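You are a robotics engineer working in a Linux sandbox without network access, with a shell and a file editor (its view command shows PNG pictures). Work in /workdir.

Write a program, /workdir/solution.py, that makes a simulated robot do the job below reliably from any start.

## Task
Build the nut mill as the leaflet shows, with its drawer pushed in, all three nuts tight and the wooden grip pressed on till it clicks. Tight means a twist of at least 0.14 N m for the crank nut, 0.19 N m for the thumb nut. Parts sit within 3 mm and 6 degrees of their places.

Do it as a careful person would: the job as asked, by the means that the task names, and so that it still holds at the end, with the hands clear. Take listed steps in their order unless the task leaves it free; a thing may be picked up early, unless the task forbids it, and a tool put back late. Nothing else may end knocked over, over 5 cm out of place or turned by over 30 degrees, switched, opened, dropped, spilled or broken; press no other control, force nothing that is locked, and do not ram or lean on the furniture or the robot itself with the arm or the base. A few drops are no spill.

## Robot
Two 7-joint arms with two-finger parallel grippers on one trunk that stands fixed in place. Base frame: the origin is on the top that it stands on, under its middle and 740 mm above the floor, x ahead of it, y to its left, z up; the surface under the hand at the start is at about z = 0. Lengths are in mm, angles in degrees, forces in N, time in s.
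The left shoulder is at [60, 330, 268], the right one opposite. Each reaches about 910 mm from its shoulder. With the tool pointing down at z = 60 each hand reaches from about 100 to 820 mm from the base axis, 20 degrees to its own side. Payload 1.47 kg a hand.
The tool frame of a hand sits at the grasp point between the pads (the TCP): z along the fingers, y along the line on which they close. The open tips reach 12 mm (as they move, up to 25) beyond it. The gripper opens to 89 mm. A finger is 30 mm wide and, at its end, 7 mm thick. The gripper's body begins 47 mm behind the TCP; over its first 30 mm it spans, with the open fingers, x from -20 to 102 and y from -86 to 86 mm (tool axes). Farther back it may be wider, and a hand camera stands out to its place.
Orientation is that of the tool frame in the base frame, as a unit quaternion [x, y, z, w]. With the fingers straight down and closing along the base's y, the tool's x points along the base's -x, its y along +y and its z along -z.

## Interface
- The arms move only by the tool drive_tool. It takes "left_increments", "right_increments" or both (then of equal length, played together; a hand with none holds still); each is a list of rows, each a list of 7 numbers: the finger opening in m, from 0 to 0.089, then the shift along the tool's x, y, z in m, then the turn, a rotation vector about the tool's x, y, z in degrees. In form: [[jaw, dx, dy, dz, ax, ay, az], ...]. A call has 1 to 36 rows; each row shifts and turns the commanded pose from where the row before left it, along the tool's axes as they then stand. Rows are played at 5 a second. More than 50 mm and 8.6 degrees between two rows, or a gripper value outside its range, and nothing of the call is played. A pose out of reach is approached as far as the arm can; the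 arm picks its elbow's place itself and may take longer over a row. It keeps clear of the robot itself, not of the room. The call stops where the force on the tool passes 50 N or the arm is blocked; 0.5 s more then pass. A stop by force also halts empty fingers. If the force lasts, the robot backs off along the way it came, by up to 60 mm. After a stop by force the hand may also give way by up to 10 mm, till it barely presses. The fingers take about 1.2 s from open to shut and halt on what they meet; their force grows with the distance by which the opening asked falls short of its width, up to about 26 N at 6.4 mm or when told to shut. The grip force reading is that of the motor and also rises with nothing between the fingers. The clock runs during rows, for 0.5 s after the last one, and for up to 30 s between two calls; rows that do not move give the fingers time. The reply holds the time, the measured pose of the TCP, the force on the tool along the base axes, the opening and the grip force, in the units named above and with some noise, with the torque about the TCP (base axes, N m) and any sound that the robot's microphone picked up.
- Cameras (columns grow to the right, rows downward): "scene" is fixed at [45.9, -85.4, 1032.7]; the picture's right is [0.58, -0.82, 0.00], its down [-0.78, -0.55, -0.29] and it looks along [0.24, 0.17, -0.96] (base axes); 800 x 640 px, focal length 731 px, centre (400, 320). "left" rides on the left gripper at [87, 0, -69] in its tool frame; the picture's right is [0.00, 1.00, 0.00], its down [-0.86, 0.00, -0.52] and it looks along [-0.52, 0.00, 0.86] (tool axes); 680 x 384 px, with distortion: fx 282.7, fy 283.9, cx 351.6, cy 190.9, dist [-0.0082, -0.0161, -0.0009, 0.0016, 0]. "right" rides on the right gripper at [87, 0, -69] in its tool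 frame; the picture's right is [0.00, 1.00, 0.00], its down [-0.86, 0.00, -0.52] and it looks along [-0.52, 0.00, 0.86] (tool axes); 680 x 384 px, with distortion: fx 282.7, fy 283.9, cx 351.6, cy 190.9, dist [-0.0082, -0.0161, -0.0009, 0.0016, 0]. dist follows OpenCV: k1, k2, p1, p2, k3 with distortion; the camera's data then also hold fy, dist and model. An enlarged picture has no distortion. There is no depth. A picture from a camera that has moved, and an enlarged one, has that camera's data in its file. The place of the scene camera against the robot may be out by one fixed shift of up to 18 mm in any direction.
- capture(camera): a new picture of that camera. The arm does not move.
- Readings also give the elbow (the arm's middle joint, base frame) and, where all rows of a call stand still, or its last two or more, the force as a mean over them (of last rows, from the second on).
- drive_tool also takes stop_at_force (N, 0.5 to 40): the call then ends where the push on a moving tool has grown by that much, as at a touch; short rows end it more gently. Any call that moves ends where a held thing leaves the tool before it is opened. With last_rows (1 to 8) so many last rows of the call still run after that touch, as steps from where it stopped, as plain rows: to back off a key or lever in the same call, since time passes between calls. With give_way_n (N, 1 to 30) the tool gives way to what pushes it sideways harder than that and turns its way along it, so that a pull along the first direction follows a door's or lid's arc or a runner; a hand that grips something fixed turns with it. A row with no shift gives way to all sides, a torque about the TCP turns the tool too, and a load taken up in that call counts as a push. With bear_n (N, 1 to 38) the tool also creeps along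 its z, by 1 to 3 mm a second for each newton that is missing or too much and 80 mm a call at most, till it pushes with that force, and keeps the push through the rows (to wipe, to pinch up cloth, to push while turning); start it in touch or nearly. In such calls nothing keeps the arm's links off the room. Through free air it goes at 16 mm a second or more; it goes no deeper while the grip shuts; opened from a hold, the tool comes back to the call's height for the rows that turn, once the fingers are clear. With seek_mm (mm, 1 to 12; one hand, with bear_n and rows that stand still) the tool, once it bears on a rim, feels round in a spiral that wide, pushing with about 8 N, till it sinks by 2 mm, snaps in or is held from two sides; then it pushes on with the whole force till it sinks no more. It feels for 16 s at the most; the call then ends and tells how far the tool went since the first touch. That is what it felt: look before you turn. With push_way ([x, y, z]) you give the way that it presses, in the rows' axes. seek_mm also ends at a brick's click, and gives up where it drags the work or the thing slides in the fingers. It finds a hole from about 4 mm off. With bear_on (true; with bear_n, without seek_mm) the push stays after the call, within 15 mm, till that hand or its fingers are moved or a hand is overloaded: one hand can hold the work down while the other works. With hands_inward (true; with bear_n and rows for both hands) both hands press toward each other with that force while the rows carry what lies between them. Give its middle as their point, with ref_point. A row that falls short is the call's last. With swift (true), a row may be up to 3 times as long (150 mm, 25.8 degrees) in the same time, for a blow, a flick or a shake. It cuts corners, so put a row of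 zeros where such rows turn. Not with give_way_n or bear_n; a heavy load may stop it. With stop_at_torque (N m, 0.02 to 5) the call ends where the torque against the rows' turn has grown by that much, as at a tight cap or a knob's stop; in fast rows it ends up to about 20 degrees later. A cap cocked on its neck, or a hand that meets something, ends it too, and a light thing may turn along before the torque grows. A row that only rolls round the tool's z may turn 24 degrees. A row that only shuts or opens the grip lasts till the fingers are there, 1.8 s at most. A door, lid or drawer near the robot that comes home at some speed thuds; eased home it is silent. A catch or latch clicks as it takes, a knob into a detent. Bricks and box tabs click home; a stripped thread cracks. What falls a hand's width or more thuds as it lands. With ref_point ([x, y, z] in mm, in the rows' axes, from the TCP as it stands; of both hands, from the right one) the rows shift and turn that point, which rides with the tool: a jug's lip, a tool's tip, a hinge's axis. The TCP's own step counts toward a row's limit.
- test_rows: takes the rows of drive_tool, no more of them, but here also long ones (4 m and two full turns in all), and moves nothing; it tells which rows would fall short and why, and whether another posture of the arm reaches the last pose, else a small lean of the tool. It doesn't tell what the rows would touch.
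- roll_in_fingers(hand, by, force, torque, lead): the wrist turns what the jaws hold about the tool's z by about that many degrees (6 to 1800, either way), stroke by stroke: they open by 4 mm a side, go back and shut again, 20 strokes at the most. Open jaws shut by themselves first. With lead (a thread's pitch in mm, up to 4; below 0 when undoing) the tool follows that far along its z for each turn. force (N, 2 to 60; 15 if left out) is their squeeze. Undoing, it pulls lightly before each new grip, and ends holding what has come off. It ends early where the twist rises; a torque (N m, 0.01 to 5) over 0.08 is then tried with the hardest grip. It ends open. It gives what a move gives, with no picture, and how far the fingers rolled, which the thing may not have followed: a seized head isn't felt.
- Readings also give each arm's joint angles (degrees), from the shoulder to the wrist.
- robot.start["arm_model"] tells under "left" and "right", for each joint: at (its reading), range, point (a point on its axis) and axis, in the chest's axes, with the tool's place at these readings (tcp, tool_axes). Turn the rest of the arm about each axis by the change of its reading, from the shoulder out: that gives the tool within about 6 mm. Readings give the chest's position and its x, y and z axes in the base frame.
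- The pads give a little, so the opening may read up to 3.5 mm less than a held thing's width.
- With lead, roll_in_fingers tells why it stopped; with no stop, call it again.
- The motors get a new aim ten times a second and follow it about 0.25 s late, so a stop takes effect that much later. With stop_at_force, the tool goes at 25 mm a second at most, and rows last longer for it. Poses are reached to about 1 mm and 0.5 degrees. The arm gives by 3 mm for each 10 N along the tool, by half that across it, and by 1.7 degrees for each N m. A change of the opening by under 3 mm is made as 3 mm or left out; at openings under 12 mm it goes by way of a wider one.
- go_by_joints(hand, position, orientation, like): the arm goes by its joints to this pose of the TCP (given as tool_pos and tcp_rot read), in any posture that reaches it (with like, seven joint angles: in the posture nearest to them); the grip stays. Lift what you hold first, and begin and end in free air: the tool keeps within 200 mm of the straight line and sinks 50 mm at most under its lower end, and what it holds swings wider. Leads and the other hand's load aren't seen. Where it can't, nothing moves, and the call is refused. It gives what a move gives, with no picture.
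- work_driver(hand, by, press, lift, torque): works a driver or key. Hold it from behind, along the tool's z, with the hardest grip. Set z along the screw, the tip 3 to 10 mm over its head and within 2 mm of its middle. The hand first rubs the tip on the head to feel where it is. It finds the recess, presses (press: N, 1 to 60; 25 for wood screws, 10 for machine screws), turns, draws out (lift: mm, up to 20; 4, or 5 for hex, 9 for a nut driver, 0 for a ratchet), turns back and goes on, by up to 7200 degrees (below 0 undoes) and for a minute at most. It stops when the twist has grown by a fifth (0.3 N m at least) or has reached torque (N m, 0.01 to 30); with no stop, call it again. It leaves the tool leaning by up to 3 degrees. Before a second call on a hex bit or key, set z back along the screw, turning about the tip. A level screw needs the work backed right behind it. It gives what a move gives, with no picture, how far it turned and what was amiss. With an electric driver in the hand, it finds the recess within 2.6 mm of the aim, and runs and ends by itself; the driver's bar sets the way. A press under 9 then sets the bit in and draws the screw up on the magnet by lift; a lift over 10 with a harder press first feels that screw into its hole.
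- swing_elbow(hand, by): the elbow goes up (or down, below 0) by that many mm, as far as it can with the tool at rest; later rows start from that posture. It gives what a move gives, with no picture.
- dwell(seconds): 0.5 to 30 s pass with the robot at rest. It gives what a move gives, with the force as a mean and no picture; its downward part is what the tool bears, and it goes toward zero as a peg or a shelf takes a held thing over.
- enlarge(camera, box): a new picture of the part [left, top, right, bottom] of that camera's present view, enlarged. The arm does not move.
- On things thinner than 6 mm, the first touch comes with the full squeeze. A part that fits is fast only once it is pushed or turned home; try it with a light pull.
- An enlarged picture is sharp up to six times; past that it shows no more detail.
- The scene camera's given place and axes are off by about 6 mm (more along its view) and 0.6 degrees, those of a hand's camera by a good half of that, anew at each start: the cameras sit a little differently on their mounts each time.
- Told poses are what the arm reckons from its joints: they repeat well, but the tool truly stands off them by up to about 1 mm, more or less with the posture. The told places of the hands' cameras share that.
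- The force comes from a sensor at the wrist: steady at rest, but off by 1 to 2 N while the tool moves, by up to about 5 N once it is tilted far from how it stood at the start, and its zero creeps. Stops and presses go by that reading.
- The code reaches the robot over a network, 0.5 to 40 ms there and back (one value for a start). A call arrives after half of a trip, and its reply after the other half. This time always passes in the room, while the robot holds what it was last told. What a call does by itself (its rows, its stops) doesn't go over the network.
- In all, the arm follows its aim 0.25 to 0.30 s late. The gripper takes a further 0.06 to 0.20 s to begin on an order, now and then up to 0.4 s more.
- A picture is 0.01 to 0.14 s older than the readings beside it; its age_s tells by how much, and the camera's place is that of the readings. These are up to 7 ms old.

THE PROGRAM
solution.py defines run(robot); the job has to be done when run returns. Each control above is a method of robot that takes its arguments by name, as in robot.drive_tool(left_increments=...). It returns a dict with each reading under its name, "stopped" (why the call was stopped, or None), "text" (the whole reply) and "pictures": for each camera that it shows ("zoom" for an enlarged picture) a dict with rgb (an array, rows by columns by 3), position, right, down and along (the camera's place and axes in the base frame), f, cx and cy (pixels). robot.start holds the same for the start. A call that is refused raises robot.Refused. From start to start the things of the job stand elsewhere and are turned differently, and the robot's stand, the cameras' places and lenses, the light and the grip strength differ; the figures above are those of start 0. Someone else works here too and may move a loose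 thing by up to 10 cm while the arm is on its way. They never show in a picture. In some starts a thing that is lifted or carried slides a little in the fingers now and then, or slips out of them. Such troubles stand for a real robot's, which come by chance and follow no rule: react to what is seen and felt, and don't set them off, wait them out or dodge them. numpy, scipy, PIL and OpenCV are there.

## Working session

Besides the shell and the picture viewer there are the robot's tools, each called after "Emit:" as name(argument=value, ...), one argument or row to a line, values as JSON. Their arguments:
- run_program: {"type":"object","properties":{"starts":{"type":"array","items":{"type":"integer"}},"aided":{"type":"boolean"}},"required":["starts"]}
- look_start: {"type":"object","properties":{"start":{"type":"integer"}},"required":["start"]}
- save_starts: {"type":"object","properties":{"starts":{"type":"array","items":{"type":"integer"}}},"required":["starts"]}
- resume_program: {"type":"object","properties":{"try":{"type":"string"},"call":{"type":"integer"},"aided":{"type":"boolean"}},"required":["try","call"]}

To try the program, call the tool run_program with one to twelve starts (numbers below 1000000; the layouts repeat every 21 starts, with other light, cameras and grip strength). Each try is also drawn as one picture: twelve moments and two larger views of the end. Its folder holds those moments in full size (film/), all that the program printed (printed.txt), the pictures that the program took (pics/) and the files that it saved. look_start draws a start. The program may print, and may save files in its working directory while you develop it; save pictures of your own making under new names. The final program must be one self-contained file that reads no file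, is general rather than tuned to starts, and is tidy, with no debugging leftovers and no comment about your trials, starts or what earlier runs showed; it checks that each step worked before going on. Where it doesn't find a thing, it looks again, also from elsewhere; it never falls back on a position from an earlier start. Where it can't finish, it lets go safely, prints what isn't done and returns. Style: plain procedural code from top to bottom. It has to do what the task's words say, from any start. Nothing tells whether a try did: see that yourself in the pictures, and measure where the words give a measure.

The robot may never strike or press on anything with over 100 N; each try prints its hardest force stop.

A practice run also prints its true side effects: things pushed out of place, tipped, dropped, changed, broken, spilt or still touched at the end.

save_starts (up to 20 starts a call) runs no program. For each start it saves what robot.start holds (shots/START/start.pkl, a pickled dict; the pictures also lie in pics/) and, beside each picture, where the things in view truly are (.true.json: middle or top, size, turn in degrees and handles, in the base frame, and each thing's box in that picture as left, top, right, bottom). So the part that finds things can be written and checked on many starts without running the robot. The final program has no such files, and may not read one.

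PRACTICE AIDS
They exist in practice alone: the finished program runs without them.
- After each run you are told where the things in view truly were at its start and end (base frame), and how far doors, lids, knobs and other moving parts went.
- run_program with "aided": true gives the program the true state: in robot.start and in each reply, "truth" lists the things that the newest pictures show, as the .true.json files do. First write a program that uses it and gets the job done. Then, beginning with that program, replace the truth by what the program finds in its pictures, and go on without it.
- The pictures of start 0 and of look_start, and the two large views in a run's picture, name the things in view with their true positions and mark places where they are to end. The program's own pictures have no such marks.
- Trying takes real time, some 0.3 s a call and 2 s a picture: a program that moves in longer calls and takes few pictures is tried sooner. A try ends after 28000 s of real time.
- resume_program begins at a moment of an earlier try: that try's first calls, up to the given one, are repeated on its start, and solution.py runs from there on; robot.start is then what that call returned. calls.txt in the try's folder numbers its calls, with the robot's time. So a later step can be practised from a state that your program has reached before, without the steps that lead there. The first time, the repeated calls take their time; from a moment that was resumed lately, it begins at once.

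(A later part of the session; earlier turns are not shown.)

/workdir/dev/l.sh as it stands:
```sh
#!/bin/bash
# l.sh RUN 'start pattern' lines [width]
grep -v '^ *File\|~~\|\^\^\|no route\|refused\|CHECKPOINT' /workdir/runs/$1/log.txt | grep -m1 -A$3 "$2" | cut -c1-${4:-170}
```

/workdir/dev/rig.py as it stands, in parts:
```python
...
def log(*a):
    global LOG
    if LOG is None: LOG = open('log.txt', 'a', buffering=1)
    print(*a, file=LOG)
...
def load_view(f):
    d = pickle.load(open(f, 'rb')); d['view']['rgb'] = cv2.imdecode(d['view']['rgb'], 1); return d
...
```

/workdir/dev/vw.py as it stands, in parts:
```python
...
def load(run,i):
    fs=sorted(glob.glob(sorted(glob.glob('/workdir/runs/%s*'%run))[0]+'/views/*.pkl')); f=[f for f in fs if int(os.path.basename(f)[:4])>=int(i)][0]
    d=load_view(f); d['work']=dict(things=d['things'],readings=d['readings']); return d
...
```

```bash
cd /workdir; grep -h "down thumb nut" runs/044_start*/log.txt | cut -c1-150; grep -h -A1 "down thumb nut" runs/044_start{99,100,101}/log.txt | grep rolled | cut -c1-150; ls runs/044_start100/views | sed -n '1,400p' | awk -F'[_.]' '$1>=420 && $1<=450' | tr '\n' ' '; sed -n '438,450p' runs/044_start100/calls.txt | cut -c1-250
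```

```text
#410 set down thumb nut 1 short -1.9 [310. 200.   0.] y-35.0 t0.0 t478 [311.7 196.3  33.4] h-65 F [-0.1, -0.2, 0.6] op 26.0 cpu108
#440 down thumb nut 1 short -2.1 t508 [419.5 297.3 171.3] h68 F [0.7, 0.9, -2.8] op 25.5 cpu111
#550 down thumb nut 1 short -1.9 t777 [279.6 115.4 170.4] h51 F [-0.4, 0.4, -1.0] op 25.6 cpu271
#634 down thumb nut 2 short 0.8 t1026 [370.   41.7 173.7] h22 F [-0.3, 0.4, -0.6] op 25.6 cpu275
#405 down thumb nut 1 short -2.2 t488 [296.7  60.5 171.1] h20 F [0.3, -0.5, -2.0] op 25.6 cpu107
#489 down thumb nut 2 short -2.1 t748 [409.9  39.7 171.4] h20 F [0.3, -0.4, -2.0] op 25.9 cpu111
#596 down thumb nut 1 short -2.7 t775 [377.7 505.7 170.6] h102 F [-0.5, 1.7, -1.2] op 25.8 cpu230
#682 down thumb nut 2 short -1.0 t1029 [402.  392.  171.6] h87 F [1.3, 1.7, -1.2] op 25.8 cpu233
#440 down thumb nut 1 short -2.4 t532 [418.4 393.1 170.5] h81 F [1.3, 1.3, -1.2] op 26.1 cpu109
#611 down thumb nut 2 short -1.2 t922 [533.4 374.4 171.6] h81 F [-0.9, -0.6, 0.6] op 25.2 cpu167
#446 down thumb nut 1 short -2.5 t595 [438.1 231.1 170.9] h66 F [0.3, 1.3, -1.9] op 26.0 cpu174
#633 down thumb nut 2 short -2.7 t957 [450.8 115.6 169.9] h51 F [-0.9, 0.4, 0.2] op 25.6 cpu204
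#848 set down thumb nut 1 short 0.1 [320. 355.   0.] y85.0 t0.0 t1058 [320.8 356.5  31.9] h85 F [-0.3, 0.3, 1.2] op 25.2 cpu344
#880 down thumb nut 1 short -2.0 t1091 [443.4 302.5 171.1] h68 F [0.2, 0.4, 0.8] op 26.0 cpu347
#969 set down thumb nut 2 short -0.2 [275. 180.   0.] y25.0 t0.0 t1404 [274.6 179.6  31.9] h-35 F [-0.6, 0.2, 1.2] op 25.6 cpu351
#992 down thumb nut 2 short -2.3 t1428 [459.  187.5 170.2] h52 F [0.1, 0.2, 0.3] op 25.6 cpu354
#453 set down thumb nut 1 short -0.2 [190. 560.   0.] y25.0 t0.0 t549 [190.2 560.2  31.8] h85 F [0.1, -0.6, 0.6] op 25.2 cpu117
#473 down thumb nut 1 short -1.6 t570 [400.4 461.3 171.6] h84 F [0.1, -0.1, -0.3] op 25.9 cpu120
#553 down thumb nut 2 short -2.4 t887 [285.  474.3 169.8] h114 F [-0.7, 0.2, -1.0] op 25.2 cpu123
#426 down thumb nut 1 short -2.0 t508 [346.1 544.6 172.3] h114 F [0.3, -0.3, -0.9] op 25.7 cpu105
#602 down thumb nut 2 short -1.9 t840 [331.7 429.5 171.4] h98 F [0.2, -0.4, -0.5] op 25.2 cpu133
#427 rolled [-15.3 -18.7 -20.9 144.3  -8.2  53.6 -66.7] t516 [345.7 545.3 172.3] h-36 F [0.2, -0.3, -0.2] op 38.9 cpu105
#603 rolled [  6.4 -35.9 -25.8 155.8 -17.2  58.5 -58. ] t848 [332.7 430.5 171. ] h-52 F [0.3, -0.3, -0.4] op 38.4 cpu133
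#441 rolled [ 19.1 -19.4 -16.4 144.4  -6.6  54.4 -74.8] t515 [415.  317.3 177.6] h-82 F [0.3, 0.0, 0.1] op 39.2 cpu111
#551 rolled [ 42.9 -28.6   1.5 153.7   1.   54.9 -55.2] t785 [279.  114.7 170.4] h-99 F [-0.3, 0.3, -0.2] op 38.7 cpu271
#635 rolled [ 48.   -4.9  -5.2 132.    0.   53.  -85.8] t1034 [369.6  42.3 172.4] h-129 F [-0.2, 0.3, -0.3] op 38.7 cpu275
0426.pkl 0431.pkl 0434.pkl 0447.pkl 438 505.1 s drive_tool
439 506.0 s drive_tool
440 507.6 s drive_tool
441 515.4 s roll_in_fingers
442 520.0 s drive_tool
443 520.9 s drive_tool
444 521.8 s drive_tool
445 522.8 s drive_tool
446 525.4 s roll_in_fingers
447 525.4 s enlarge
448 527.1 s drive_tool
449 528.7 s drive_tool
450 532.6 s drive_tool
```

```bash
cd /workdir; cat src/40_hands.py; cat dev/vw.py
```

```text
# ---------------------------------------------------------------------------------------------
# The hands
# ---------------------------------------------------------------------------------------------

HANDS = ('left', 'right')
WIDEST = 89


def call(work, control, **arguments):
    """Works one of the robot's controls and notes what it reads, hears and loses on the way."""
    reply = getattr(work['robot'], control)(**arguments)
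    if 'left_tool_pos' in reply:
        work['readings'] = reply
    work['heard'] += ' '.join(line for line in reply['text'].splitlines() if line.startswith('heard'))
    for hand in HANDS:
        name = held_by(work, hand)
        if name and ('left the tool' in (reply.get('stopped') or '') or opening_of(work, hand) < 4):
            del work['things'][name]
            raise RuntimeError(f'the {name} has slipped out of the {hand} hand')
    return reply


def tool_pose(work, hand):
    readings = work['readings']
    return pose_at(readings[hand + '_tool_pos'], Rotation.from_quat(readings[hand + '_tcp_rot']).as_matrix())


def tool_axes(heading, pitch=0):
    """Fingers down, with the camera toward the heading; the pitch leans the wrist away from it."""
    return spin((0, 0, heading)) @ np.diag([1, -1, -1]) @ spin((0, pitch, 0))


def finger_reach(opening):
    """How far the finger tips stand beyond the grasp point."""
    return np.interp(opening, (0, 30, 45, 60, 76, 89), (25, 24.7, 23.6, 21.5, 17.5, 12))


def finger_blocks(opening):
    tip, pad, bulge = finger_reach(opening), opening / 2, 57 + opening / 3
    solids = []
    for half, thick, z0, z1 in ((15.5, 7.5, tip - 10, tip), (16, 12, tip - 41, tip - 10),
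                                (14, 30, tip - 56, tip - 41), (14, bulge - pad, -90, tip - 56)):
        solids += [block(-half, half, pad, pad + thick, z0, z1), block(-half, half, -pad - thick, -pad, z0, z1)]
    return solids


def hand_shape(opening):
    body = [block(-25, 25, -52, 52, -80, -47), block(-38, 38, -52, 52, -150, -80), block(-57, -30, -16, 16, -122, -78)]
    camera = [block(70, 108, -16, 16, -102, -63), block(30, 95, -12, 12, -132, -90)]
    return shape(finger_blocks(opening) + body + camera + [lathe([(46, -295), (46, -150)])])


def between(start, end, step, turn=8):
    """Poses along the straight way to the end, at most step and turn apart."""
    shift, twist = end[:3, 3] - start[:3, 3], spin_of(start[:3, :3].T @ end[:3, :3])
    count = int(max(np.linalg.norm(shift) / step, np.linalg.norm(twist) / turn)) + 1
    return [pose_at(start[:3, 3] + shift * t, start[:3, :3] @ spin(twist * t)) for t in np.arange(1, count + 1) / count]


def rows_through(work, hand, poses):
    rows, at = [], tool_pose(work, hand)
    for pose in poses:
        change, at = inverse(at) @ pose, pose
        rows.append([work['jaw'][hand] / 1000, *(change[:3, 3] / 1000).tolist(), *spin_of(change[:3, :3]).tolist()])
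    return rows


def drive(work, hand, poses, **options):
    """Takes the tool through the poses, as far as the arm stays off the walls; tells why it stopped early, if it did."""
    gaps = wall_gaps(work, hand, joints_of(work, hand), poses)
    count = np.cumprod(gaps[1:] > min(6, gaps[0] - 2)).sum()
    rows = rows_through(work, hand, poses[:count])
    for first in range(0, count, 36):
        reply = call(work, 'drive_tool', **{hand + '_increments': rows[first:first + 36]}, **options)
        if reply['stopped']:
            return reply['stopped']
    if count < len(poses): log('   WALL guard', gaps)
    return None if count == len(poses) else 'a wall is in the way'


def go_straight(work, hand, pose, step=20, **options):
    return drive(work, hand, between(tool_pose(work, hand), pose, step) + [pose], **options)


def settle(work, hand, pose, within=0.25):
    """Corrects what the arm has fallen short of the pose in free air."""
    for _ in range(5):
        miss = inverse(tool_pose(work, hand)) @ pose
        if np.linalg.norm(miss[:3, 3]) < within and np.linalg.norm(spin_of(miss[:3, :3])) < 1.5 * within:
            break
        go_straight(work, hand, pose)


def set_jaw(work, hand, opening):
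    work['jaw'][hand] = float(np.clip(opening, 0, WIDEST))
    drive(work, hand, [tool_pose(work, hand)] * 2)


def opening_of(work, hand):
    return work['readings'][hand + '_opening']


def push_to(work, hand, pose, force):
    """Goes straight to the pose, or till it feels that force; gives how far short it ends."""
    way = pose[:3, 3] - tool_pose(work, hand)[:3, 3]
    go_straight(work, hand, pose, 4.5, stop_at_force=force)
    return (pose[:3, 3] - tool_pose(work, hand)[:3, 3]) @ way / max(np.linalg.norm(way), 0.1)


def rise(work, hand, height):
    go_straight(work, hand, shifted(tool_pose(work, hand), height * UP), 12)
"""vw.py run cols width id[:names]... : montage of saved views with overlays (run = 029 or 029_start1)"""
exec(open('/workdir/dev/rig.py').read())
sys.path.insert(0,'/workdir/dev'); from mont import mont
def load(run,i):
    fs=sorted(glob.glob(sorted(glob.glob('/workdir/runs/%s*'%run))[0]+'/views/*.pkl')); f=[f for f in fs if int(os.path.basename(f)[:4])>=int(i)][0]
    d=load_view(f); d['work']=dict(things=d['things'],readings=d['readings']); return d
if __name__=='__main__':
    ims=[]
    for a in sys.argv[4:]:
        i,*names=a.split(':'); d=load(sys.argv[1],i); w=d['work']
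        names=list(w['things']) if names==['all'] else [n.replace('_',' ') for n in names]
        im=draw(d['view'],[(shape_of(n),pose_of(w,n)) for n in names if n in w['things'] and len(shape_of(n)['edges'])]); cv2.putText(im,str(d['view']['id']),(5,25),0,.9,(0,255,255),2); ims.append(im)
    mont(ims,'/workdir/dev/m.png',int(sys.argv[2]),int(sys.argv[3]),1)
```

```bash
cd /workdir; python dev/vw.py 044_start100 2 1500 426:all 431:all 434:all 447:all; ls runs/044_start100/pics | awk -F'_' '$1>=420 && $1<=450' | tr '\n' ' '
```

```text
423_zoom.json 423_zoom.png 428_zoom.json 428_zoom.png 432_zoom.json 432_zoom.png 439_zoom.json 439_zoom.png 442_zoom.json 442_zoom.png 450_zoom.json 450_zoom.png 
```

View /workdir/dev/m.png

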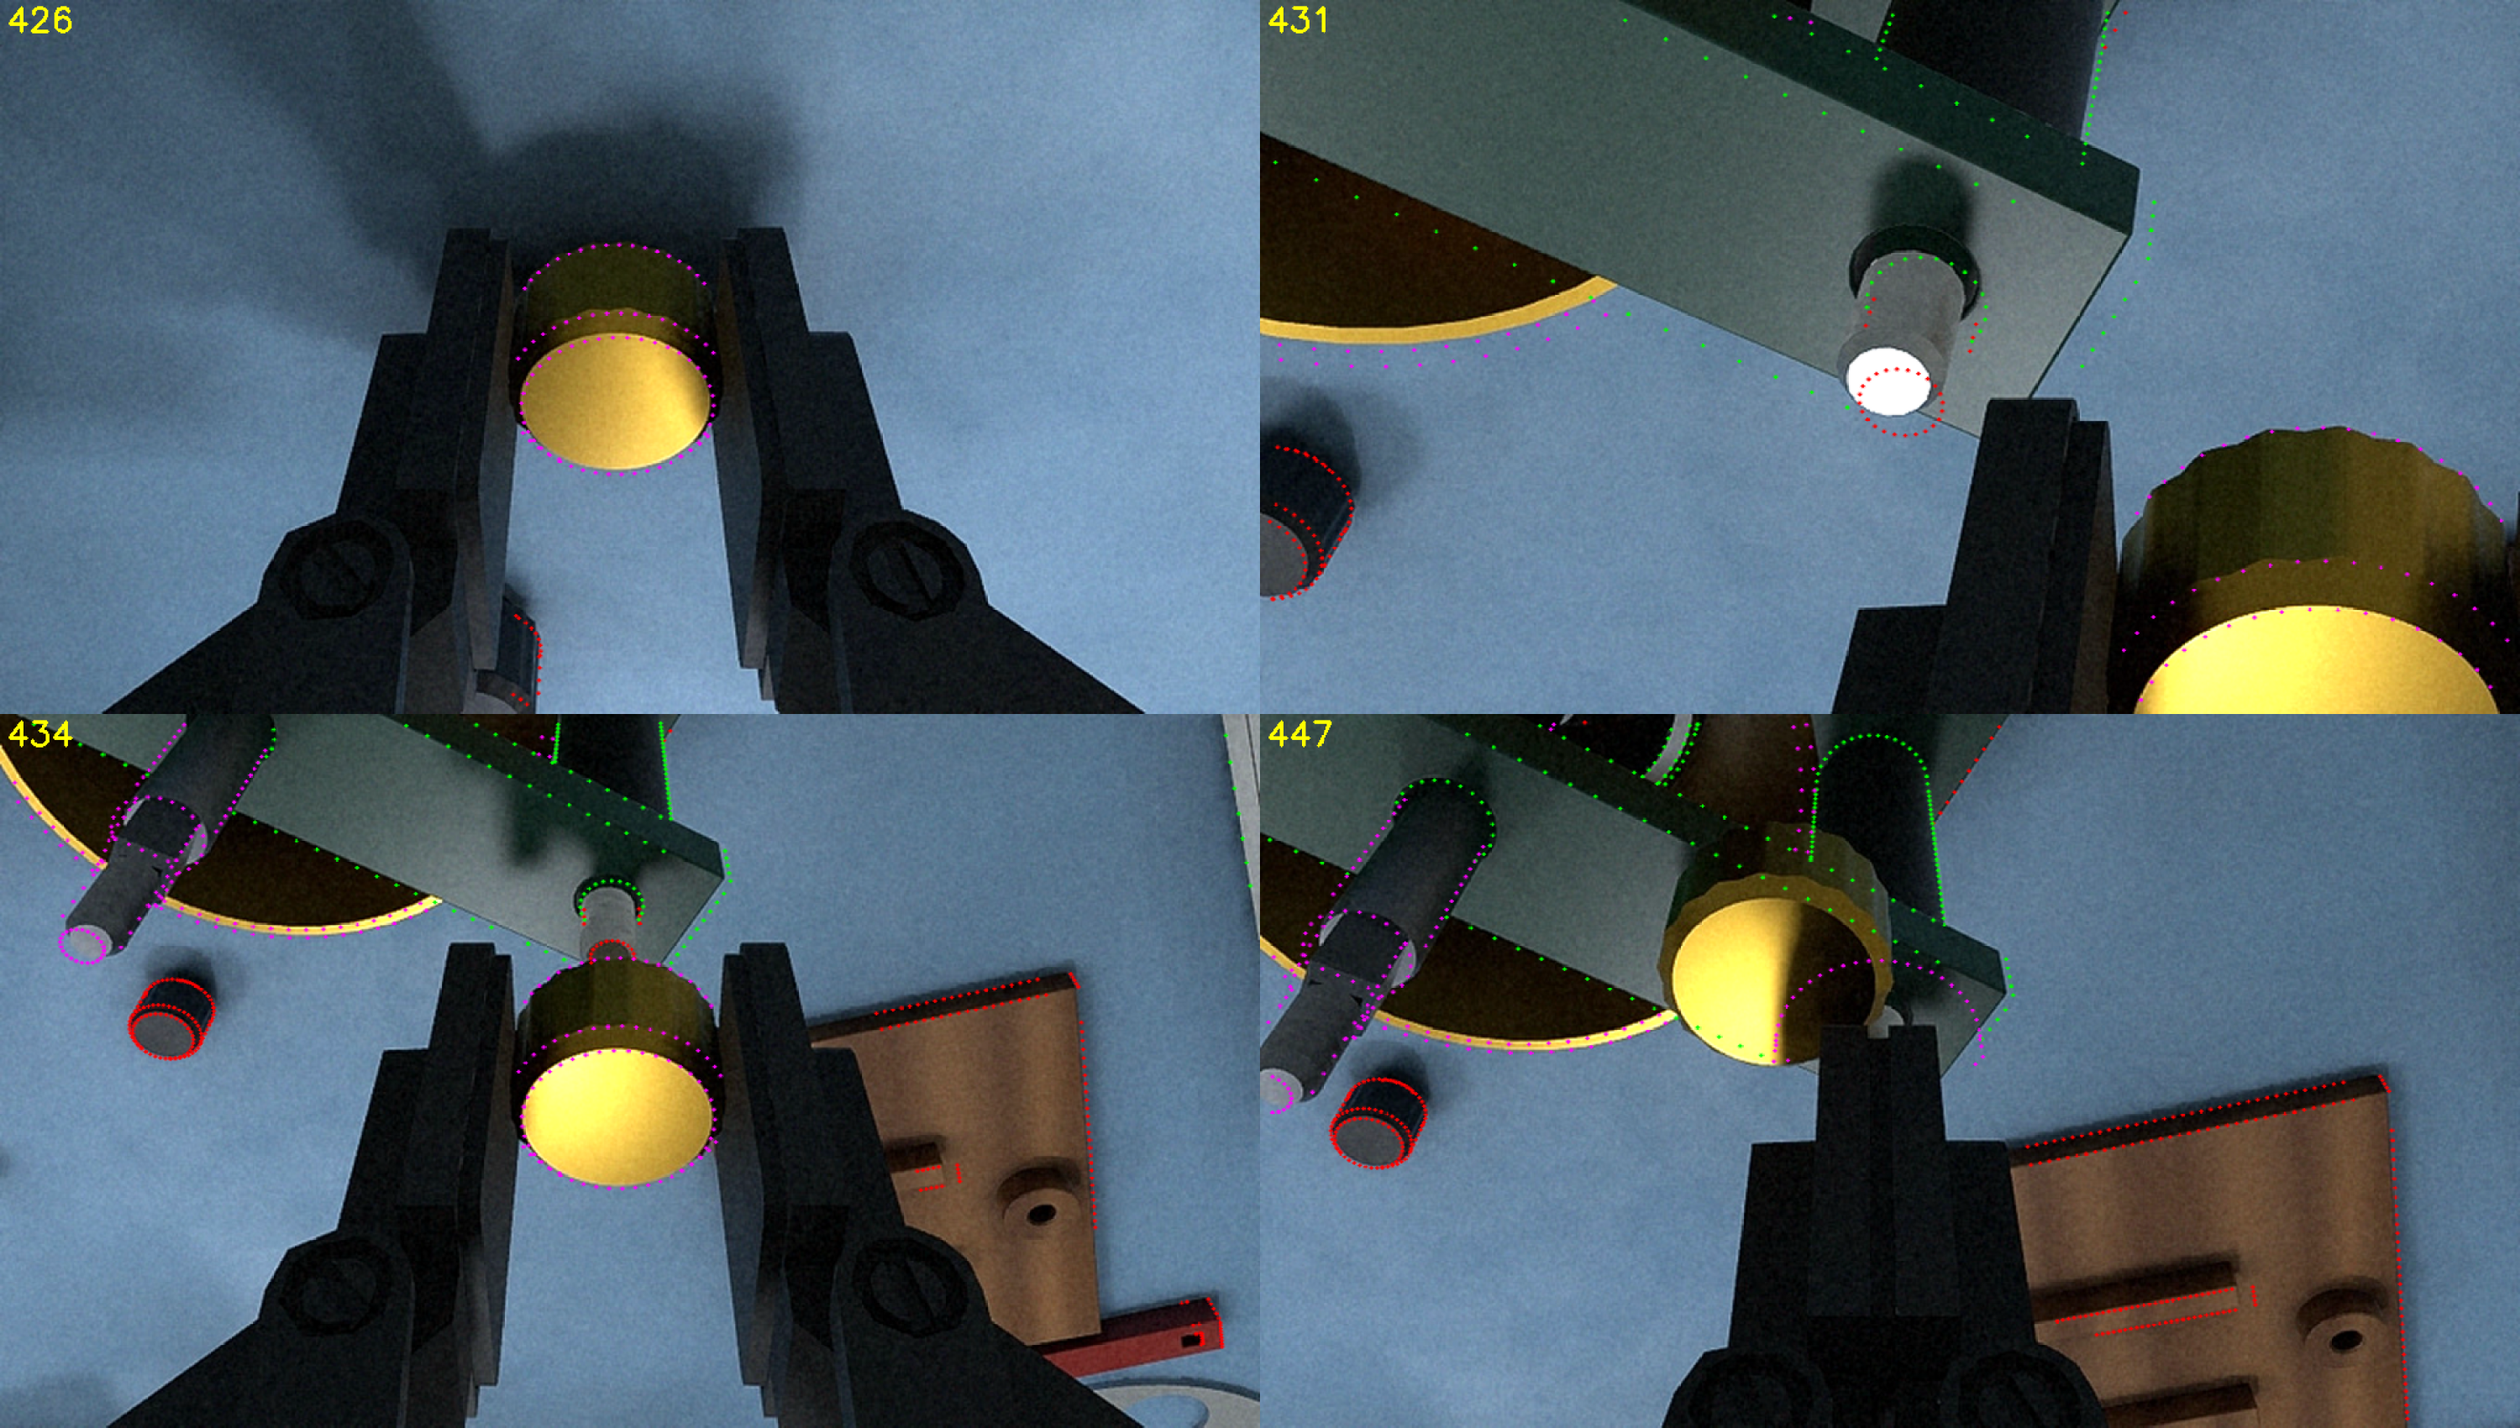

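```bash
cd /workdir; cat > dev/t26.py <<'E'
import re,glob,numpy as np
rows=[]
for f in sorted(glob.glob('/workdir/runs/0[2-4]*/log.txt')):
    ref=None;k=0
    for l in open(f):
        m=re.match(r'#(\d+) down (thumb nut \d|crank nut) short \S+ t\d+ \[(.*?)\]',l)
        if m: ref=np.array(m.group(3).split(),float);k=0;name=m.group(2);continue
        m=re.match(r'#(\d+) rolled \[(.*?)\] t\d+ \[(.*?)\]',l)
        if m and ref is not None:
            p=np.array(m.group(3).split(),float);j=np.array(m.group(2).split(),float)
            rows.append((np.linalg.norm(p[:2]-ref[:2]),p[2]-ref[2],k,f.split('/')[3],m.group(1),name,j));k+=1
d=np.array([r[0] for r in rows]);print(len(d),np.percentile(d,[50,90,99,99.9]))
for r in sorted(rows,key=lambda r:-r[0])[:25]: print('%.1f %.1f'%r[:2],*r[2:])
first=[r for r in rows if r[2]==0];print(len(first),np.sort([round(r[0],1) for r in first])[-15:], np.sort([round(r[1],1) for r in first])[-10:])
E
python dev/t26.py; python - <<'E'
exec(open('/workdir/dev/rig.py').read())
for i in (431,434,447):
    d=load_view('/workdir/runs/044_start100/views/%04d.pkl'%i); r=d['readings']; print(i,r['left_joint angles'],r['left_elbow'],r['right_tool_pos'],r['right_elbow'])
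import pickle
s=pickle.load(open(glob.glob('/workdir/shots/*/start.pkl')[0],'rb'))
print([j['range'] for j in s['arm_model']['left']['joints']] if 'joints' in s['arm_model']['left'] else s['arm_model']['left'])
E
```

```text
934 [0.70710678 1.78044938 2.67212468 4.73359558]
20.5 6.3 0 044_start100 441 thumb nut 1 [ 19.1 -19.4 -16.4 144.4  -6.6  54.4 -74.8]
3.6 -4.0 15 040_start58 617 thumb nut 1 [ 94.2 -82.8 -63.8 144.1 -64.3  99.8 -18.2]
3.3 -5.5 11 043_start71 738 thumb nut 1 [ 38.2 -19.8   9.  147.1   4.5  53.1 -65.9]
3.1 -6.4 14 043_start71 748 thumb nut 1 [ 37.9 -19.9   9.2 147.4   4.5  52.7 -65.6]
2.8 -5.7 9 043_start71 734 thumb nut 1 [ 37.9 -19.9   9.2 147.2   4.2  53.  -65.7]
2.8 -5.3 12 043_start71 744 thumb nut 1 [ 38.1 -20.    9.1 147.3   4.2  52.9 -65.8]
2.8 -6.3 12 043_start69 671 thumb nut 2 [ 14.6 -20.   -7.5 148.1  -3.1  51.7 -67.5]
2.7 -5.9 11 040_start53 709 thumb nut 2 [ 22.3   0.5  22.3 127.3  -0.4  52.4 -80.4]
2.7 -7.0 13 043_start69 674 thumb nut 2 [ 14.5 -19.9  -7.4 148.1  -2.9  51.8 -67.9]
2.7 -3.4 6 043_start71 723 thumb nut 1 [ 38.6 -20.1   8.4 147.    4.3  53.3 -65.6]
2.6 -5.7 10 040_start58 602 thumb nut 1 [ 17.5 -24.8  -9.8 151.6  -5.6  52.9 -70. ]
2.6 -5.3 10 043_start69 665 thumb nut 2 [ 15.  -20.4  -7.9 148.3  -3.4  51.8 -67.6]
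2.6 -2.1 3 043_start71 717 thumb nut 1 [ 39.6 -20.2   7.5 146.9   3.6  53.6 -65. ]
2.6 -4.1 7 043_start71 725 thumb nut 1 [ 38.5 -20.1   8.8 147.2   3.9  53.2 -65.4]
2.6 -4.7 10 043_start71 736 thumb nut 1 [ 38.  -19.8   9.2 146.9   4.   53.5 -65.6]
2.6 -5.1 8 043_start71 730 thumb nut 1 [ 38.4 -19.9   8.7 147.2   4.1  53.1 -66. ]
2.6 -5.7 9 044_start87 465 thumb nut 1 [  4.1 -15.8 -13.4 143.8  -4.5  52.  -74.7]
2.6 -6.3 13 043_start67 1140 crank nut [ -4.7 -22.7 -21.4 142.6  -9.4  59.9 -63.5]
2.5 -2.0 1 043_start71 709 thumb nut 1 [ 40.6 -20.1   6.5 146.8   3.3  53.7 -65.2]
2.5 -2.9 3 040_start58 582 thumb nut 1 [ 19.2 -25.1 -11.8 151.1  -6.   53.8 -69.6]
2.5 -4.2 5 040_start58 587 thumb nut 1 [ 18.2 -25.  -10.6 151.5  -5.9  53.3 -69.6]
2.5 -5.6 9 040_start58 599 thumb nut 1 [ 17.5 -24.8 -10.1 151.6  -5.3  53.  -70.3]
2.5 -2.2 2 040_start58 580 thumb nut 1 [ 20.1 -25.2 -12.5 151.1  -6.6  53.9 -69.5]
2.5 0.4 0 043_start69 638 thumb nut 2 [ 23.1 -21.3 -15.6 147.3  -6.9  53.6 -64.4]
2.5 -1.4 3 043_start69 648 thumb nut 2 [ 17.3 -21.  -10.  148.1  -4.5  52.4 -66.2]
60 [ 1.4  1.4  1.4  1.5  1.5  1.7  1.7  1.7  1.9  1.9  2.   2.3  2.4  2.5
 20.5] [0.  0.1 0.2 0.2 0.3 0.3 0.4 0.5 0.5 6.3]Traceback (most recent call last):
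  File "<stdin>", line 3, in <module>
KeyError: 'left_joint angles'
```

```bash
cd /workdir; python - <<'E'
exec(open('/workdir/dev/rig.py').read())
for i in (431,434,447):
    d=load_view('/workdir/runs/044_start100/views/%04d.pkl'%i); r=d['readings']; print(i,{k:v for k,v in r.items() if 'joint' in k or 'elbow' in k or 'pos' in k})
import pickle
s=pickle.load(open(glob.glob('/workdir/shots/*/start.pkl')[0],'rb'))
print(s['arm_model']['left'])
E
grep -n "#44[0-9]" runs/044_start100/log.txt | cut -c1-400; cat src/45_routes.py
```

```text
431 {'left_tool_pos': [447.2, 284.2, 190.7], 'right_tool_pos': [320.0, -560.0, 299.8]}
434 {'left_tool_pos': [419.5, 295.8, 185.6], 'right_tool_pos': [320.0, -560.2, 299.8]}
447 {'left_tool_pos': [419.2, 297.2, 177.8], 'right_tool_pos': [320.0, -560.1, 299.8]}
{'at': [-100.6, -68.99, 46.91, 117.02, 48.14, 113.9, 124.61], 'range': [[-175.0, 175.0], [-116.0, 118.0], [-175.0, 175.0], [-3.0, 181.0], [-175.0, 175.0], [-95.0, 178.0], [-175.0, 175.0]], 'point': [[60.0, 330.0, 0.0], [60.0, 330.0, 0.0], [110.3, 61.2, 105.1], [145.6, 80.8, 138.6], [359.7, 288.0, 324.6], [359.7, 288.0, 324.6], [402.9, 350.5, 227.6]], 'axis': [[0.0, 0.0, -1.0], [-0.9829, -0.184, 0.0], [-0.1718, 0.9176, -0.3586], [-0.7196, 0.1317, 0.6817], [-0.5213, -0.7511, -0.4052], [-0.8218, 0.5697, 0.0013], [0.0011, -0.0007, 1.0]], 'slides': [False, False, False, False, False, False, False], 'tcp': [402.8, 350.6, 77.8], 'tool_axes': [[-1.0, 0.0021, 0.0011], [0.0021, 1.0, 0.0007], [-0.0011, 0.0007, -1.0]]}
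121:#440 down thumb nut 1 short -2.1 t508 [419.5 297.3 171.3] h68 F [0.7, 0.9, -2.8] op 25.5 cpu111
122:#441 rolled [ 19.1 -19.4 -16.4 144.4  -6.6  54.4 -74.8] t515 [415.  317.3 177.6] h-82 F [0.3, 0.0, 0.1] op 39.2 cpu111
123:   #446 roll_in_fingers: stopped: the jaws are shut, and hold nothing
124:#446 rolled [ -1.5 -17.7   6.5 143.6   2.4  53.8  71.3] t525 [419.2 297.2 177.8] h68 F [0.3, 0.0, -0.1] op 0.0 cpu111
# ---------------------------------------------------------------------------------------------
# The arms' postures
# ---------------------------------------------------------------------------------------------

# From shoulder to elbow, wrist and grasp point, each in the axes of its own link.
UPPER_ARM, FOREARM, HAND = np.array([(52.5, 0, 293), (-77.5, 0, 342.5), (-76, 0, 246.8)])
# Balls (x, y, z, radius) that fill the left elbow and forearm, in the forearm's axes.
BALLS = np.array([(0, 0, 0, 58), (0, 50, 0, 52), (0, 95, 0, 48), (-55, 70, 60, 52), (-77, 20, 130, 52),
                  (-77, 0, 200, 52), (-77, 0, 270, 68), (-77, 0, 342, 68)], float)
ACROSS = np.array([0, 1.0, 0])


def side_of(hand):
    return 1 if hand == 'left' else -1


def other_hand(hand):
    return HANDS[hand == 'left']


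def spins(axis, angles):
    return Rotation.from_rotvec(np.outer(angles, axis), degrees=True).as_matrix()


def units(vectors):
    return vectors / np.linalg.norm(vectors, axis=-1, keepdims=True)


def angle_of(sine, cosine):
    return np.degrees(np.arctan2(sine, cosine))


def joints_of(work, hand):
    return np.array(work['readings'][hand + '_joint angles'])


def arm_at(work, hand, postures):
    """The tool's poses and the arm's balls for rows of joint angles."""
    turns = list(map(spins, [-side_of(hand) * UP, ACROSS] * 4, np.transpose(postures)))
    upper = turns[0] @ turns[1] @ turns[2]
    fore = upper @ turns[3]
    wrist = fore @ turns[4] @ turns[5]
    elbows, tools = work['shoulder'][hand] + upper @ UPPER_ARM, np.tile(np.eye(4), (len(upper), 1, 1))
    tools[:, :3, :3], tools[:, :3, 3] = wrist @ turns[6] * (-1, -1, 1), elbows + fore @ FOREARM + wrist @ HAND
    balls = np.tile(BALLS * (1, side_of(hand), 1, 1), (len(upper), 1, 1))
    balls[..., :3] = elbows[:, None] + balls[..., :3] @ fore.transpose(0, 2, 1)
    return tools, balls


def postures_for(work, hand, pose):
    """Rows of joint angles that take the tool to the pose, and how far each tips the elbow aside."""
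    upper_length, fore_length = np.linalg.norm([UPPER_ARM, FOREARM], axis=1)
    out, axes = pose[:3, 3] - work['shoulder'][hand], pose[:3, :3] * (-1, -1, 1)
    roll = wrap(angle_of(*(np.cross(UP, out) @ axes)[:2]) + np.arange(0, 360, 5))
    wrist = axes @ spins(UP, -roll)
    way = out - wrist @ HAND
    span = np.linalg.norm(way, axis=1)
    able = (span > 100) & (span < upper_length + fore_length - 12)
    span, way = span.clip(100, upper_length + fore_length - 12), units(way)
    at_wrist = np.arccos((span ** 2 + fore_length ** 2 - upper_length ** 2) / (2 * span * fore_length))
    at_shoulder = np.arccos((span ** 2 + upper_length ** 2 - fore_length ** 2) / (2 * span * upper_length))
    dip = at_wrist - np.arctan(FOREARM[0] / FOREARM[2])
    bend = np.degrees(dip + at_shoulder + np.arctan(UPPER_ARM[0] / UPPER_ARM[2]))
    # The elbow has to stand so that the forearm is square to the wrist's hinge.
    top = units(UP - way[:, 2:] * way)
    aside = np.cross(top, way)
    along, above, beside = ((wrist[:, :, 1] * axis).sum(1) for axis in (way, top, aside))
    cosine = along / np.tan(dip) / np.hypot(above, beside)
    swivel = np.arctan2(beside, above) - np.sign(beside) * np.arccos(cosine.clip(-1, 1))
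    raised = np.cos(swivel)[:, None] * top + np.sin(swivel)[:, None] * aside
    hinge, forward = np.cross(raised, way), np.cos(dip)[:, None] * way - np.sin(dip)[:, None] * raised
    fore = np.stack([np.cross(hinge, forward), hinge, forward], -1)
    upper, last = fore @ spins(ACROSS, -bend), fore.transpose(0, 2, 1) @ wrist
    ahead = np.where(upper[:, 2, 0] > 0, -1, 1)
    postures = np.c_[angle_of(ahead * upper[:, 1, 2], ahead * upper[:, 0, 2]),
                     ahead * np.degrees(np.arccos(upper[:, 2, 2].clip(-1, 1))),
                     angle_of(ahead * upper[:, 2, 1], -ahead * upper[:, 2, 0]), bend,
                     angle_of(-last[:, 0, 1], last[:, 1, 1]), angle_of(-last[:, 2, 0], last[:, 2, 2]), roll]
    postures[:, ::2] *= -side_of(hand)
    able &= np.abs(cosine) < 1
    return postures[able], np.degrees(swivel[able])


def wall_room(work, low, high):
    """How far boxes with those corners stay from the walls."""
    (_, right), (back, left) = work['table']
    return np.minimum.reduce([back - high[..., 0], left - high[..., 1], low[..., 1] - right])


def arm_room(work, balls):
    """For each posture, how far its balls stay from the walls and the mast; they may come nearer to the table."""
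    centres, radii = balls[..., :3], balls[..., 3:]
    mast = np.linalg.norm(centres[..., :2], axis=-1) - radii[..., 0] - 55
    return np.minimum.reduce([wall_room(work, centres - radii, centres + radii), mast, 4 * (centres - radii)[..., 2] - 16]).min(1)


def good_postures(work, hand, pose, like=None):
    """The joint angles that will do for the pose, each with its strain, the best first."""
    postures, swivel = postures_for(work, hand, pose)
    if not len(postures):
        return []
    low, high = work['ranges'][hand].T
    slack, room = np.minimum(postures - low, high - postures).min(1), arm_room(work, arm_at(work, hand, postures)[1])
    strain = ((swivel / 25) ** 2 + (postures[:, 2] / 70) ** 2 + (postures[:, 4] / 100) ** 2 + (postures[:, 6] / 130) ** 4
              + (1 - slack / 15).clip(0) ** 2 + (1.6 - room / 55).clip(0) ** 2)
    able = (slack > 3) & (room > 8) & (np.abs(swivel) < 60) & (np.abs(postures[:, 4]) < 100)
    order = np.argsort(strain if like is None else strain + (((postures - like) / 20) ** 2).sum(1))
    return [(postures[i], strain[i]) for i in order if able[i]]


def best_posture(work, hand, pose, like=None):
    return next(iter(good_postures(work, hand, pose, like)), (None, np.inf))


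def followed(work, hand, joints, poses):
    """The postures that the arm takes, from the given one on, when its tool is led through the poses."""
    postures, starts = [joints], [arm_at(work, hand, [joints])[0][0], *poses]
    for start, end in zip(starts, poses):
        for step in between(start, end, 25, 12):
            tools = np.vstack([arm_at(work, hand, joints + np.eye(8, 7, -1) / 100)[0], [step]])
            changes = np.c_[tools[1:, :3, 3] - tools[0, :3, 3], spin_of(tools[1:, :3, :3] @ tools[0, :3, :3].T)]
            joints = joints + np.linalg.pinv(changes[:7].T) @ changes[7] / 100
        postures.append(joints)
    return np.array(postures)


def wall_gaps(work, hand, joints, poses):
    """The room that the arm has in the given posture and at each of the poses that it is led through."""
    return arm_room(work, arm_at(work, hand, followed(work, hand, joints, poses))[1])


# ---------------------------------------------------------------------------------------------
# Room to move
# ---------------------------------------------------------------------------------------------

ROOMY = 25
# About how far the hand goes for a degree of each joint.
LEVERS = np.array([8, 6, 4, 5, 4, 4, 1.5])


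def around(cloud, place, reach):
    return cloud[(np.abs(cloud[:, 0] - place[0]) < reach) & (np.abs(cloud[:, 1] - place[1]) < reach)]


def room_round(form, pose, cloud):
    """How far the shape is from the cloud, up to ROOMY."""
    (low, high), (x, y, z, doubt) = extent(form, pose), cloud.T
    reach = doubt + ROOMY
    near = cloud[(z + reach > low[2]) & (x + reach > low[0]) & (x - reach < high[0]) & (y + reach > low[1]) & (y - reach < high[1])]
    points, reach = carry(inverse(pose), near[:, :3]), near[:, 3:] + ROOMY
    inside = ((points + reach > form['low']) & (points - reach < form['high'])).all(1)
    return np.min(distance_to(form, points[inside]) - near[inside, 3], initial=ROOMY)


def hand_room(work, pose, opening, cloud, load=None):
    """How far a hand and its load (a shape and its pose in the tool) stay from cloud, walls and table."""
    form = hand_shape(opening)
    low, high = extent(form, pose)
    room = min(room_round(form, pose, cloud), 6 * low[2], wall_room(work, low, high) - 5)
    return min(room, room_round(load[0], pose @ load[1], cloud)) if load else room


def forearm_room(work, hand, balls, cloud):
    """How far the balls of one posture stay from the cloud, the arm's own base left aside."""
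    tall = cloud[cloud[:, 2] + cloud[:, 3] > (balls[:, 2] - balls[:, 3]).min() - ROOMY]
    tall = tall[np.linalg.norm(tall[:, :2] - work['shoulder'][hand][:2], axis=1) > 70]
    gaps = cdist(balls[:, :3], tall[:, :3]) - balls[:, 3:] - tall[:, 3]
    return min(np.min(gaps, initial=ROOMY), arm_room(work, balls[None])[0])


def shoulder_balls(work, hand, joints):
    across = spin(-side_of(hand) * joints[0] * UP) @ ACROSS
    return np.c_[work['shoulder'][hand] + np.outer((-60, 0, 60), across), np.full(3, 62)]


def upper_arm(work, hand):
    """Balls (x, y, z, radius) that fill an arm from its shoulder to its elbow, as it stands."""
    return np.linspace((*work['shoulder'][hand], 110), (*work['readings'][hand + '_elbow'], 68), 4)


def awkwardness(work, hand, pose, opening, cloud, height=0, load=None):
    """How ill a pose suits the hand, coming straight down to it from that height; infinite if it won't do."""
    joints, strain = best_posture(work, hand, pose)
    if np.isinf(strain):
        return np.inf
    room = forearm_room(work, hand, arm_at(work, hand, [joints])[1][0], cloud)
    cloud = np.vstack([around(cloud, pose[:3, 3], 400), shoulder_balls(work, hand, joints), upper_arm(work, other_hand(hand))])
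    for z in spread(0, height, 18):
        room = min(room, hand_room(work, shifted(pose, z * UP), opening, cloud, load))
        if room < 1:
            return np.inf
    return 12 / room + strain


def fits(work, hand, pose, opening, cloud, height=0, load=None):
    return np.isfinite(awkwardness(work, hand, pose, opening, cloud, height, load))


def ranked(options, cost):
    """The options of finite cost, the cheapest first."""
    costs = [cost(option) for option in options]
    return [options[i] for i in np.argsort(costs, kind='stable') if np.isfinite(costs[i])]


def load_of(work, hand):
    name = held_by(work, hand)
    return name and (shape_of(name), work['things'][name]['in hand'])


def arm_cloud(work, hand):
    """Points (x, y, z, radius) that stand for an arm and its hand as they are."""
    balls = arm_at(work, hand, [joints_of(work, hand)])[1][0]
    skin = carry(tool_pose(work, hand), surface(hand_shape(opening_of(work, hand)))[::3])
    return np.vstack([upper_arm(work, hand), balls + (0, 0, 0, 10), np.c_[skin, np.full(len(skin), 3)]])


def plain_routes(work, hand, first, last):
    """Lists of postures that lead from one posture to another: straight, and ever higher up, across and down."""
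    start, goal = arm_at(work, hand, [first, last])[0]

    def raised(pose, joints, height):
        return [best_posture(work, hand, shifted(pose, (height - pose[2, 3]) * UP), joints)[0]] if height > pose[2, 3] + 5 else []

    lower, higher = sorted((start[2, 3], goal[2, 3]))
    if gap_between(start, goal) < 70 or lower > 160:
        yield [first, last]
    for height in (max(higher, 160), max(higher, 160) + 40, 250, 290, 330):
        route = [first, *raised(start, first, height), *raised(goal, last, height), last]
        if all(joints is not None for joints in route):
            yield route


def winding_route(work, hand, first, last, is_open):
    """Feels for a route from both of its ends, straight up at first and then at random, till the two meet."""
    trees, dice = ([[first]], [[last]]), np.random.default_rng(0)
    for turn in range(360):
        near, far = trees[::(-1) ** turn]
        branch = near[-1] if turn < 12 else near[dice.integers(len(near))]
        pose = arm_at(work, hand, branch[-1:])[0][0]
        x, y, z, yaw = (0, 0, 30, 0) if turn < 12 else dice.uniform((-150, -150, -20, -70), (150, 150, 120, 70)) * dice.uniform(0.2, 1)
        pose = pose_at(pose[:3, 3] + (x, y, z), spin((0, 0, yaw)) @ pose[:3, :3])
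        joints = best_posture(work, hand, pose, branch[-1])[0] if pose[2, 3] < 380 else None
        if joints is not None and is_open([branch[-1], joints]):
            near.append([*branch, joints])
            other = min(far, key=lambda route: np.abs(route[-1] - joints) @ LEVERS)
            if is_open([joints, other[-1]]):
                return (near[-1] + other[::-1])[::(-1) ** turn]
    return None


def steps_through(stops, rates):
    """Postures on the way through the stops, so close that the change of the joints times the rates is under 1."""
    return np.vstack([np.linspace(a, b, int(np.abs(b - a) @ rates) + 2)[1:] for a, b in zip(stops, stops[1:])])


def find_route(work, hand, goal, onward):
    """Postures that lead through free air from the present one to the goal, and let the tool go onward; or None."""
    load, first = load_of(work, hand), joints_of(work, hand)
    cloud = np.vstack([obstacles(work), arm_cloud(work, other_hand(hand))])
    opening = max(opening_of(work, hand), work['jaw'][hand])
    postures = good_postures(work, hand, goal, best_posture(work, hand, onward[0])[0] if len(onward) else None)
    last = next((joints for joints, _ in postures[:8] if wall_gaps(work, hand, joints, onward).min() > 8), None)

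    def room(pose, balls):
        return min(hand_room(work, pose, opening, cloud, load), forearm_room(work, hand, balls, cloud))

    def free(pose, balls):
        """Away from the route's ends, the hand has to stay high and keep more room."""
        height = min(end[2, 3] - 15 + max(gap_between(pose, end) - 50, 0) for end, _ in ends)
        need = min(min(gap - 1, 6) + gap_between(pose, end) / 10 for end, gap in ends)
        return pose[2, 3] > min(height, 125) and room(pose, balls) >= min(need, 12)

    def is_open(route):
        poses, balls = arm_at(work, hand, steps_through(route, LEVERS / 22))
        return all(map(free, poses[3::6], balls[3::6])) and all(map(free, poses, balls))

    if last is None:
        return None
    ends = [(pose, room(pose, balls)) for pose, balls in zip(*arm_at(work, hand, [first, last]))]
    if ends[1][1] < -3:
        return None
    return next(filter(is_open, plain_routes(work, hand, first, last)), None) or winding_route(work, hand, first, last, is_open)


def take_posture(work, hand, joints):
    """Moves the arm's joints to those angles; tells whether the robot would."""
    pose = arm_at(work, hand, [joints])[0][0]
    try:
        reply = call(work, 'go_by_joints', hand=hand, position=pose[:3, 3].tolist(), like=joints.tolist(),
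                     orientation=Rotation.from_matrix(pose[:3, :3]).as_quat().tolist())
    except work['robot'].Refused as refusal:
        log('   refused', hand, P(pose), joints, str(refusal)[:140])
        return False
    if reply['stopped']:
        raise RuntimeError(f'the {hand} hand was {reply["stopped"]}')
    return True


def take_route(work, hand, route):
    """Moves the arm through the postures; tells whether the robot would go all the way."""
    return all([take_posture(work, hand, joints) for joints in steps_through(leg, LEVERS / 650)][-1] for leg in zip(route, route[1:]))


def edge_away(work, hand):
    """Moves the tool a little up and, if there is room, away from the robot's own body."""
    pose, cloud = tool_pose(work, hand), obstacles(work)
    ways = pose[:2, 3] - np.array([*work['shoulder'].values(), UP])[:, :2]
    lift = 30 * (pose[2, 3] < 220)
    goal = shifted(pose, (*30 * units((ways / np.linalg.norm(ways, axis=1, keepdims=True) ** 3).sum(0)), lift))
    roomy = hand_room(work, goal, opening_of(work, hand), cloud, load_of(work, hand)) > 5
    push_to(work, hand, goal if roomy else shifted(pose, 30 * UP), 10)


def travel(work, hand, goal, onward=()):
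    """Takes the hand to the goal if there is a way; tells whether it is there and can go on through the onward poses."""
    for last_try in (False, True):
        route = find_route(work, hand, goal, onward)
        if route is None:
            log('   no route', hand, P(goal))
            return False
        if take_route(work, hand, route):
            break
        if last_try or tool_pose(work, hand)[2, 3] > 200 or np.abs(joints_of(work, hand) - route[0]).max() > 1:
            return False
        edge_away(work, hand)
    if not held_by(work, hand) and abs(opening_of(work, hand) - work['jaw'][hand]) > 2:
        set_jaw(work, hand, work['jaw'][hand])
    rows = rows_through(work, hand, onward)
    return not rows or 'every row is in reach' in call(work, 'test_rows', **{hand + '_increments': rows})['text']


def station(hand, x, y, heading, pitch):
    """A tool pose high over the table for the left hand, or its mirror image for the right one."""
    return pose_at((x, side_of(hand) * y, 300), tool_axes(side_of(hand) * heading, pitch))


def park(work, hand):
    """Takes the hand up and out of the other one's way."""
    for _ in range(4):
        for x, y, heading in ((320, 560, 40), (390, 330, 0), (350, 300, 0)):
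            goal = station(hand, x, y, heading, 0)
            miss = inverse(tool_pose(work, hand)) @ goal
            if np.linalg.norm(miss[:3, 3]) < 5 and np.linalg.norm(spin_of(miss[:3, :3])) < 5 or travel(work, hand, goal):
                return
        edge_away(work, hand)
    raise RuntimeError(f'there is no way back for the {hand} hand')
```

```bash
cd /workdir; cat runs/044_start99/printed.txt; dev/l.sh 044_start99 'STEP crank nut' 150 | grep -v 'rolled \|still there'
```

```text
At 729 s: 'NoneType' object is not subscriptable.
At 1212 s: the crank cannot be held.
At 1709 s: the grip does not click.
The nut mill is built.
STEP crank nut 755 MB 286
   crank [338.1 487.3 156.5] y-138.4 t5.8 0.50
   measure crank nut [161.2 123.2   0. ] y-0.0 t0.0 moved [ 1.1 -0.6  0. ] 0.0 score ['0.59']
#770 gripped crank nut t1194 [161.2 123.7  29. ] h-90 F [0.5, -0.2, -0.3] op 21.1 cpu143
   held crank nut [-0.3  0.2 -0.1] 0.45
   peek [ 0.   0.2 -5.9]
   aim tip [338.1 486.3  57. ] y-49.4 t0.0 moved [-0.9 -0.3 -0. ] -0.0 0.39
   slid? crank nut [-0. -0. -0.] [ 0. -0.  0.] ['1.28', '0.99', '0.99', '0.83', '0.83'] 
#786 down crank nut short -1.1 t1209 [338.2 486.2 204.8] h101 F [1.9, -0.7, 2.2] op 21.1 cpu145
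MISHAP the crank cannot be held
STEP make_safe 788 MB 286
STEP survey 789 MB 286
STEP crank nut 869 MB 286
   crank [336.6 487.3 156.4] y-138.4 t6.2 0.40
   #877 drive_tool: stopped in row 5 (left hand): the held thing left the tool; the commanded pose is now the measured one
#877 turned 40 t1271 [296.7 422.2 201.7] h15 F [1.2, 0.0, 0.9] op 0.0 cpu155
   crank [338.3 487.2 156.5] y-125.9 t5.8 0.59
#898 fork short -1.2 t1302 [293.6 421.2 190.2] h85 F [0.2, -0.1, -0.2] op 25.9 cpu158
   #964 roll_in_fingers: stopped: the twist at the wrist rose to the torque asked for
   seated crank nut [ 0.4 -0.8  0.4] tilt 0.0 0.70 1.00
STEP grip 974 MB 286
   crank [339.4 485.9 156.5] y-128.7 t0.4 0.61
   measure grip [110.4 251.9   9.5] y-179.9 t82.0 moved [-0.2  1.4 -0. ] 0.1 score ['0.60']
#997 gripped grip t1583 [ 90.7 227.4  29.2] h90 F [-1.3, -1.3, -0.4] op 39.6 cpu167
   held grip [0.1 0.1 0.1] 0.54
   slid? grip [-0.1 -0.  -0.1] [ 0.  0. -0.] ['1.25', '1.16', '1.16', '1.03', '0.80'] 
#1011 set down grip short 0.3 [182.7 120.   10.5] y55.8 t85.0 t1603 [201.7 112.6  42.3] h-114 F [0.4, 0.3, 1.2] op 39.6 cpu171
   examined grip [182.7 120.   10.5] y55.8 t85.0 3 [('0.52', '[182.1 121.    8.2] y-70.5 t79.0')]
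   measure grip [181.9 120.9   8.2] y-70.3 t79.0 moved [-0.2 -0.  -0. ] 0.2 score ['0.68']
#1031 gripped grip t1642 [204.2 110.2  29.3] h-25 F [0.4, -0.2, 0.0] op 25.7 cpu181
   held grip [0.1 0.1 0. ] 0.55
   peek [39.1 -0.1 -7.4]
   aim pin [338.5 485.1 158. ] y-128.7 t0.0 moved [-0.9 -0.9 -0. ] -0.0 0.77
   slid? grip [-0.2  0.   0. ] [-0.  -0.2 -0.1] ['1.22', '1.24', '1.24', '0.98', '0.98'] 
#1047 down grip short -2.5 t1659 [286.8 410.2 195.8] h77 F [-2.0, -0.6, 0.0] op 25.7 cpu183
   seated grip [ 0.  -0.1  0.8] tilt 0.0 0.36 1.00
STEP press_grip 1050 MB 286
   crank [338.2 485.2 158. ] y-128.5 t0.2 0.74
   #1066 drive_tool: stopped in row 10 (left hand): the force on the tool changed by as much as was asked; the commanded pose now lies on the row's line, as far along as 
#1066 pressed 27.7 t1686 [291.6 425.2 228.7] h30 F [-0.4, -0.8, 3.7] op 0.0 cpu187
   #1070 drive_tool: stopped in row 11 (left hand): the force on the tool changed by as much as was asked; the commanded pose now lies on the row's line, as far along as 
#1070 pressed 40.7 t1692 [292.5 424.8 227.7] h30 F [-0.7, -1.2, 5.8] op 0.0 cpu187
   crank [339.3 486.7 158. ] y-128.1 t0.2 0.70
#1079 turned -14 t1705 [278.9 440.3 214.3] h30 F [0.3, 0.1, -0.2] op 25.7 cpu190
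   crank [337.8 486.7 158. ] y-141.5 t0.0 0.40
MISHAP the grip does not click
STEP make_safe 1083 MB 286
STEP survey 1083 MB 286
STEP press_grip 1168 MB 286
   crank [338.1 486.8 158. ] y-141.5 t0.3 0.69
#1176 turned 20 t1776 [297.6 422.2 215.2] h30 F [0.2, -0.5, -0.3] op 25.2 cpu203
   crank [338.1 485.5 158. ] y-123.2 t0.1 0.62
#1194 fork short 0.0 t1802 [292.2 409.6 181.5] h-18 F [0.3, -0.6, -0.3] op 66.0 cpu206
   #1195 drive_tool: heard: snap
#1196 pinched t1809 [292.1 409.5 181.7] h-18 F [0.2, -1.3, 1.2] op 50.4 cpu206
STEP point_crank 1204 MB 286
   crank [338.3 485.4 157.9] y-123.4 t0.3 0.70
#1211 turned -19 t1832 [278.1 438.6 214.1] h30 F [1.8, 0.3, -1.1] op 25.7 cpu208
   crank [338.4 487.1 157.9] y-141.2 t0.1 0.49
STEP make_safe 1215 MB 286
STEP park 1215 MB 286
STEP park 1216 MB 286
```

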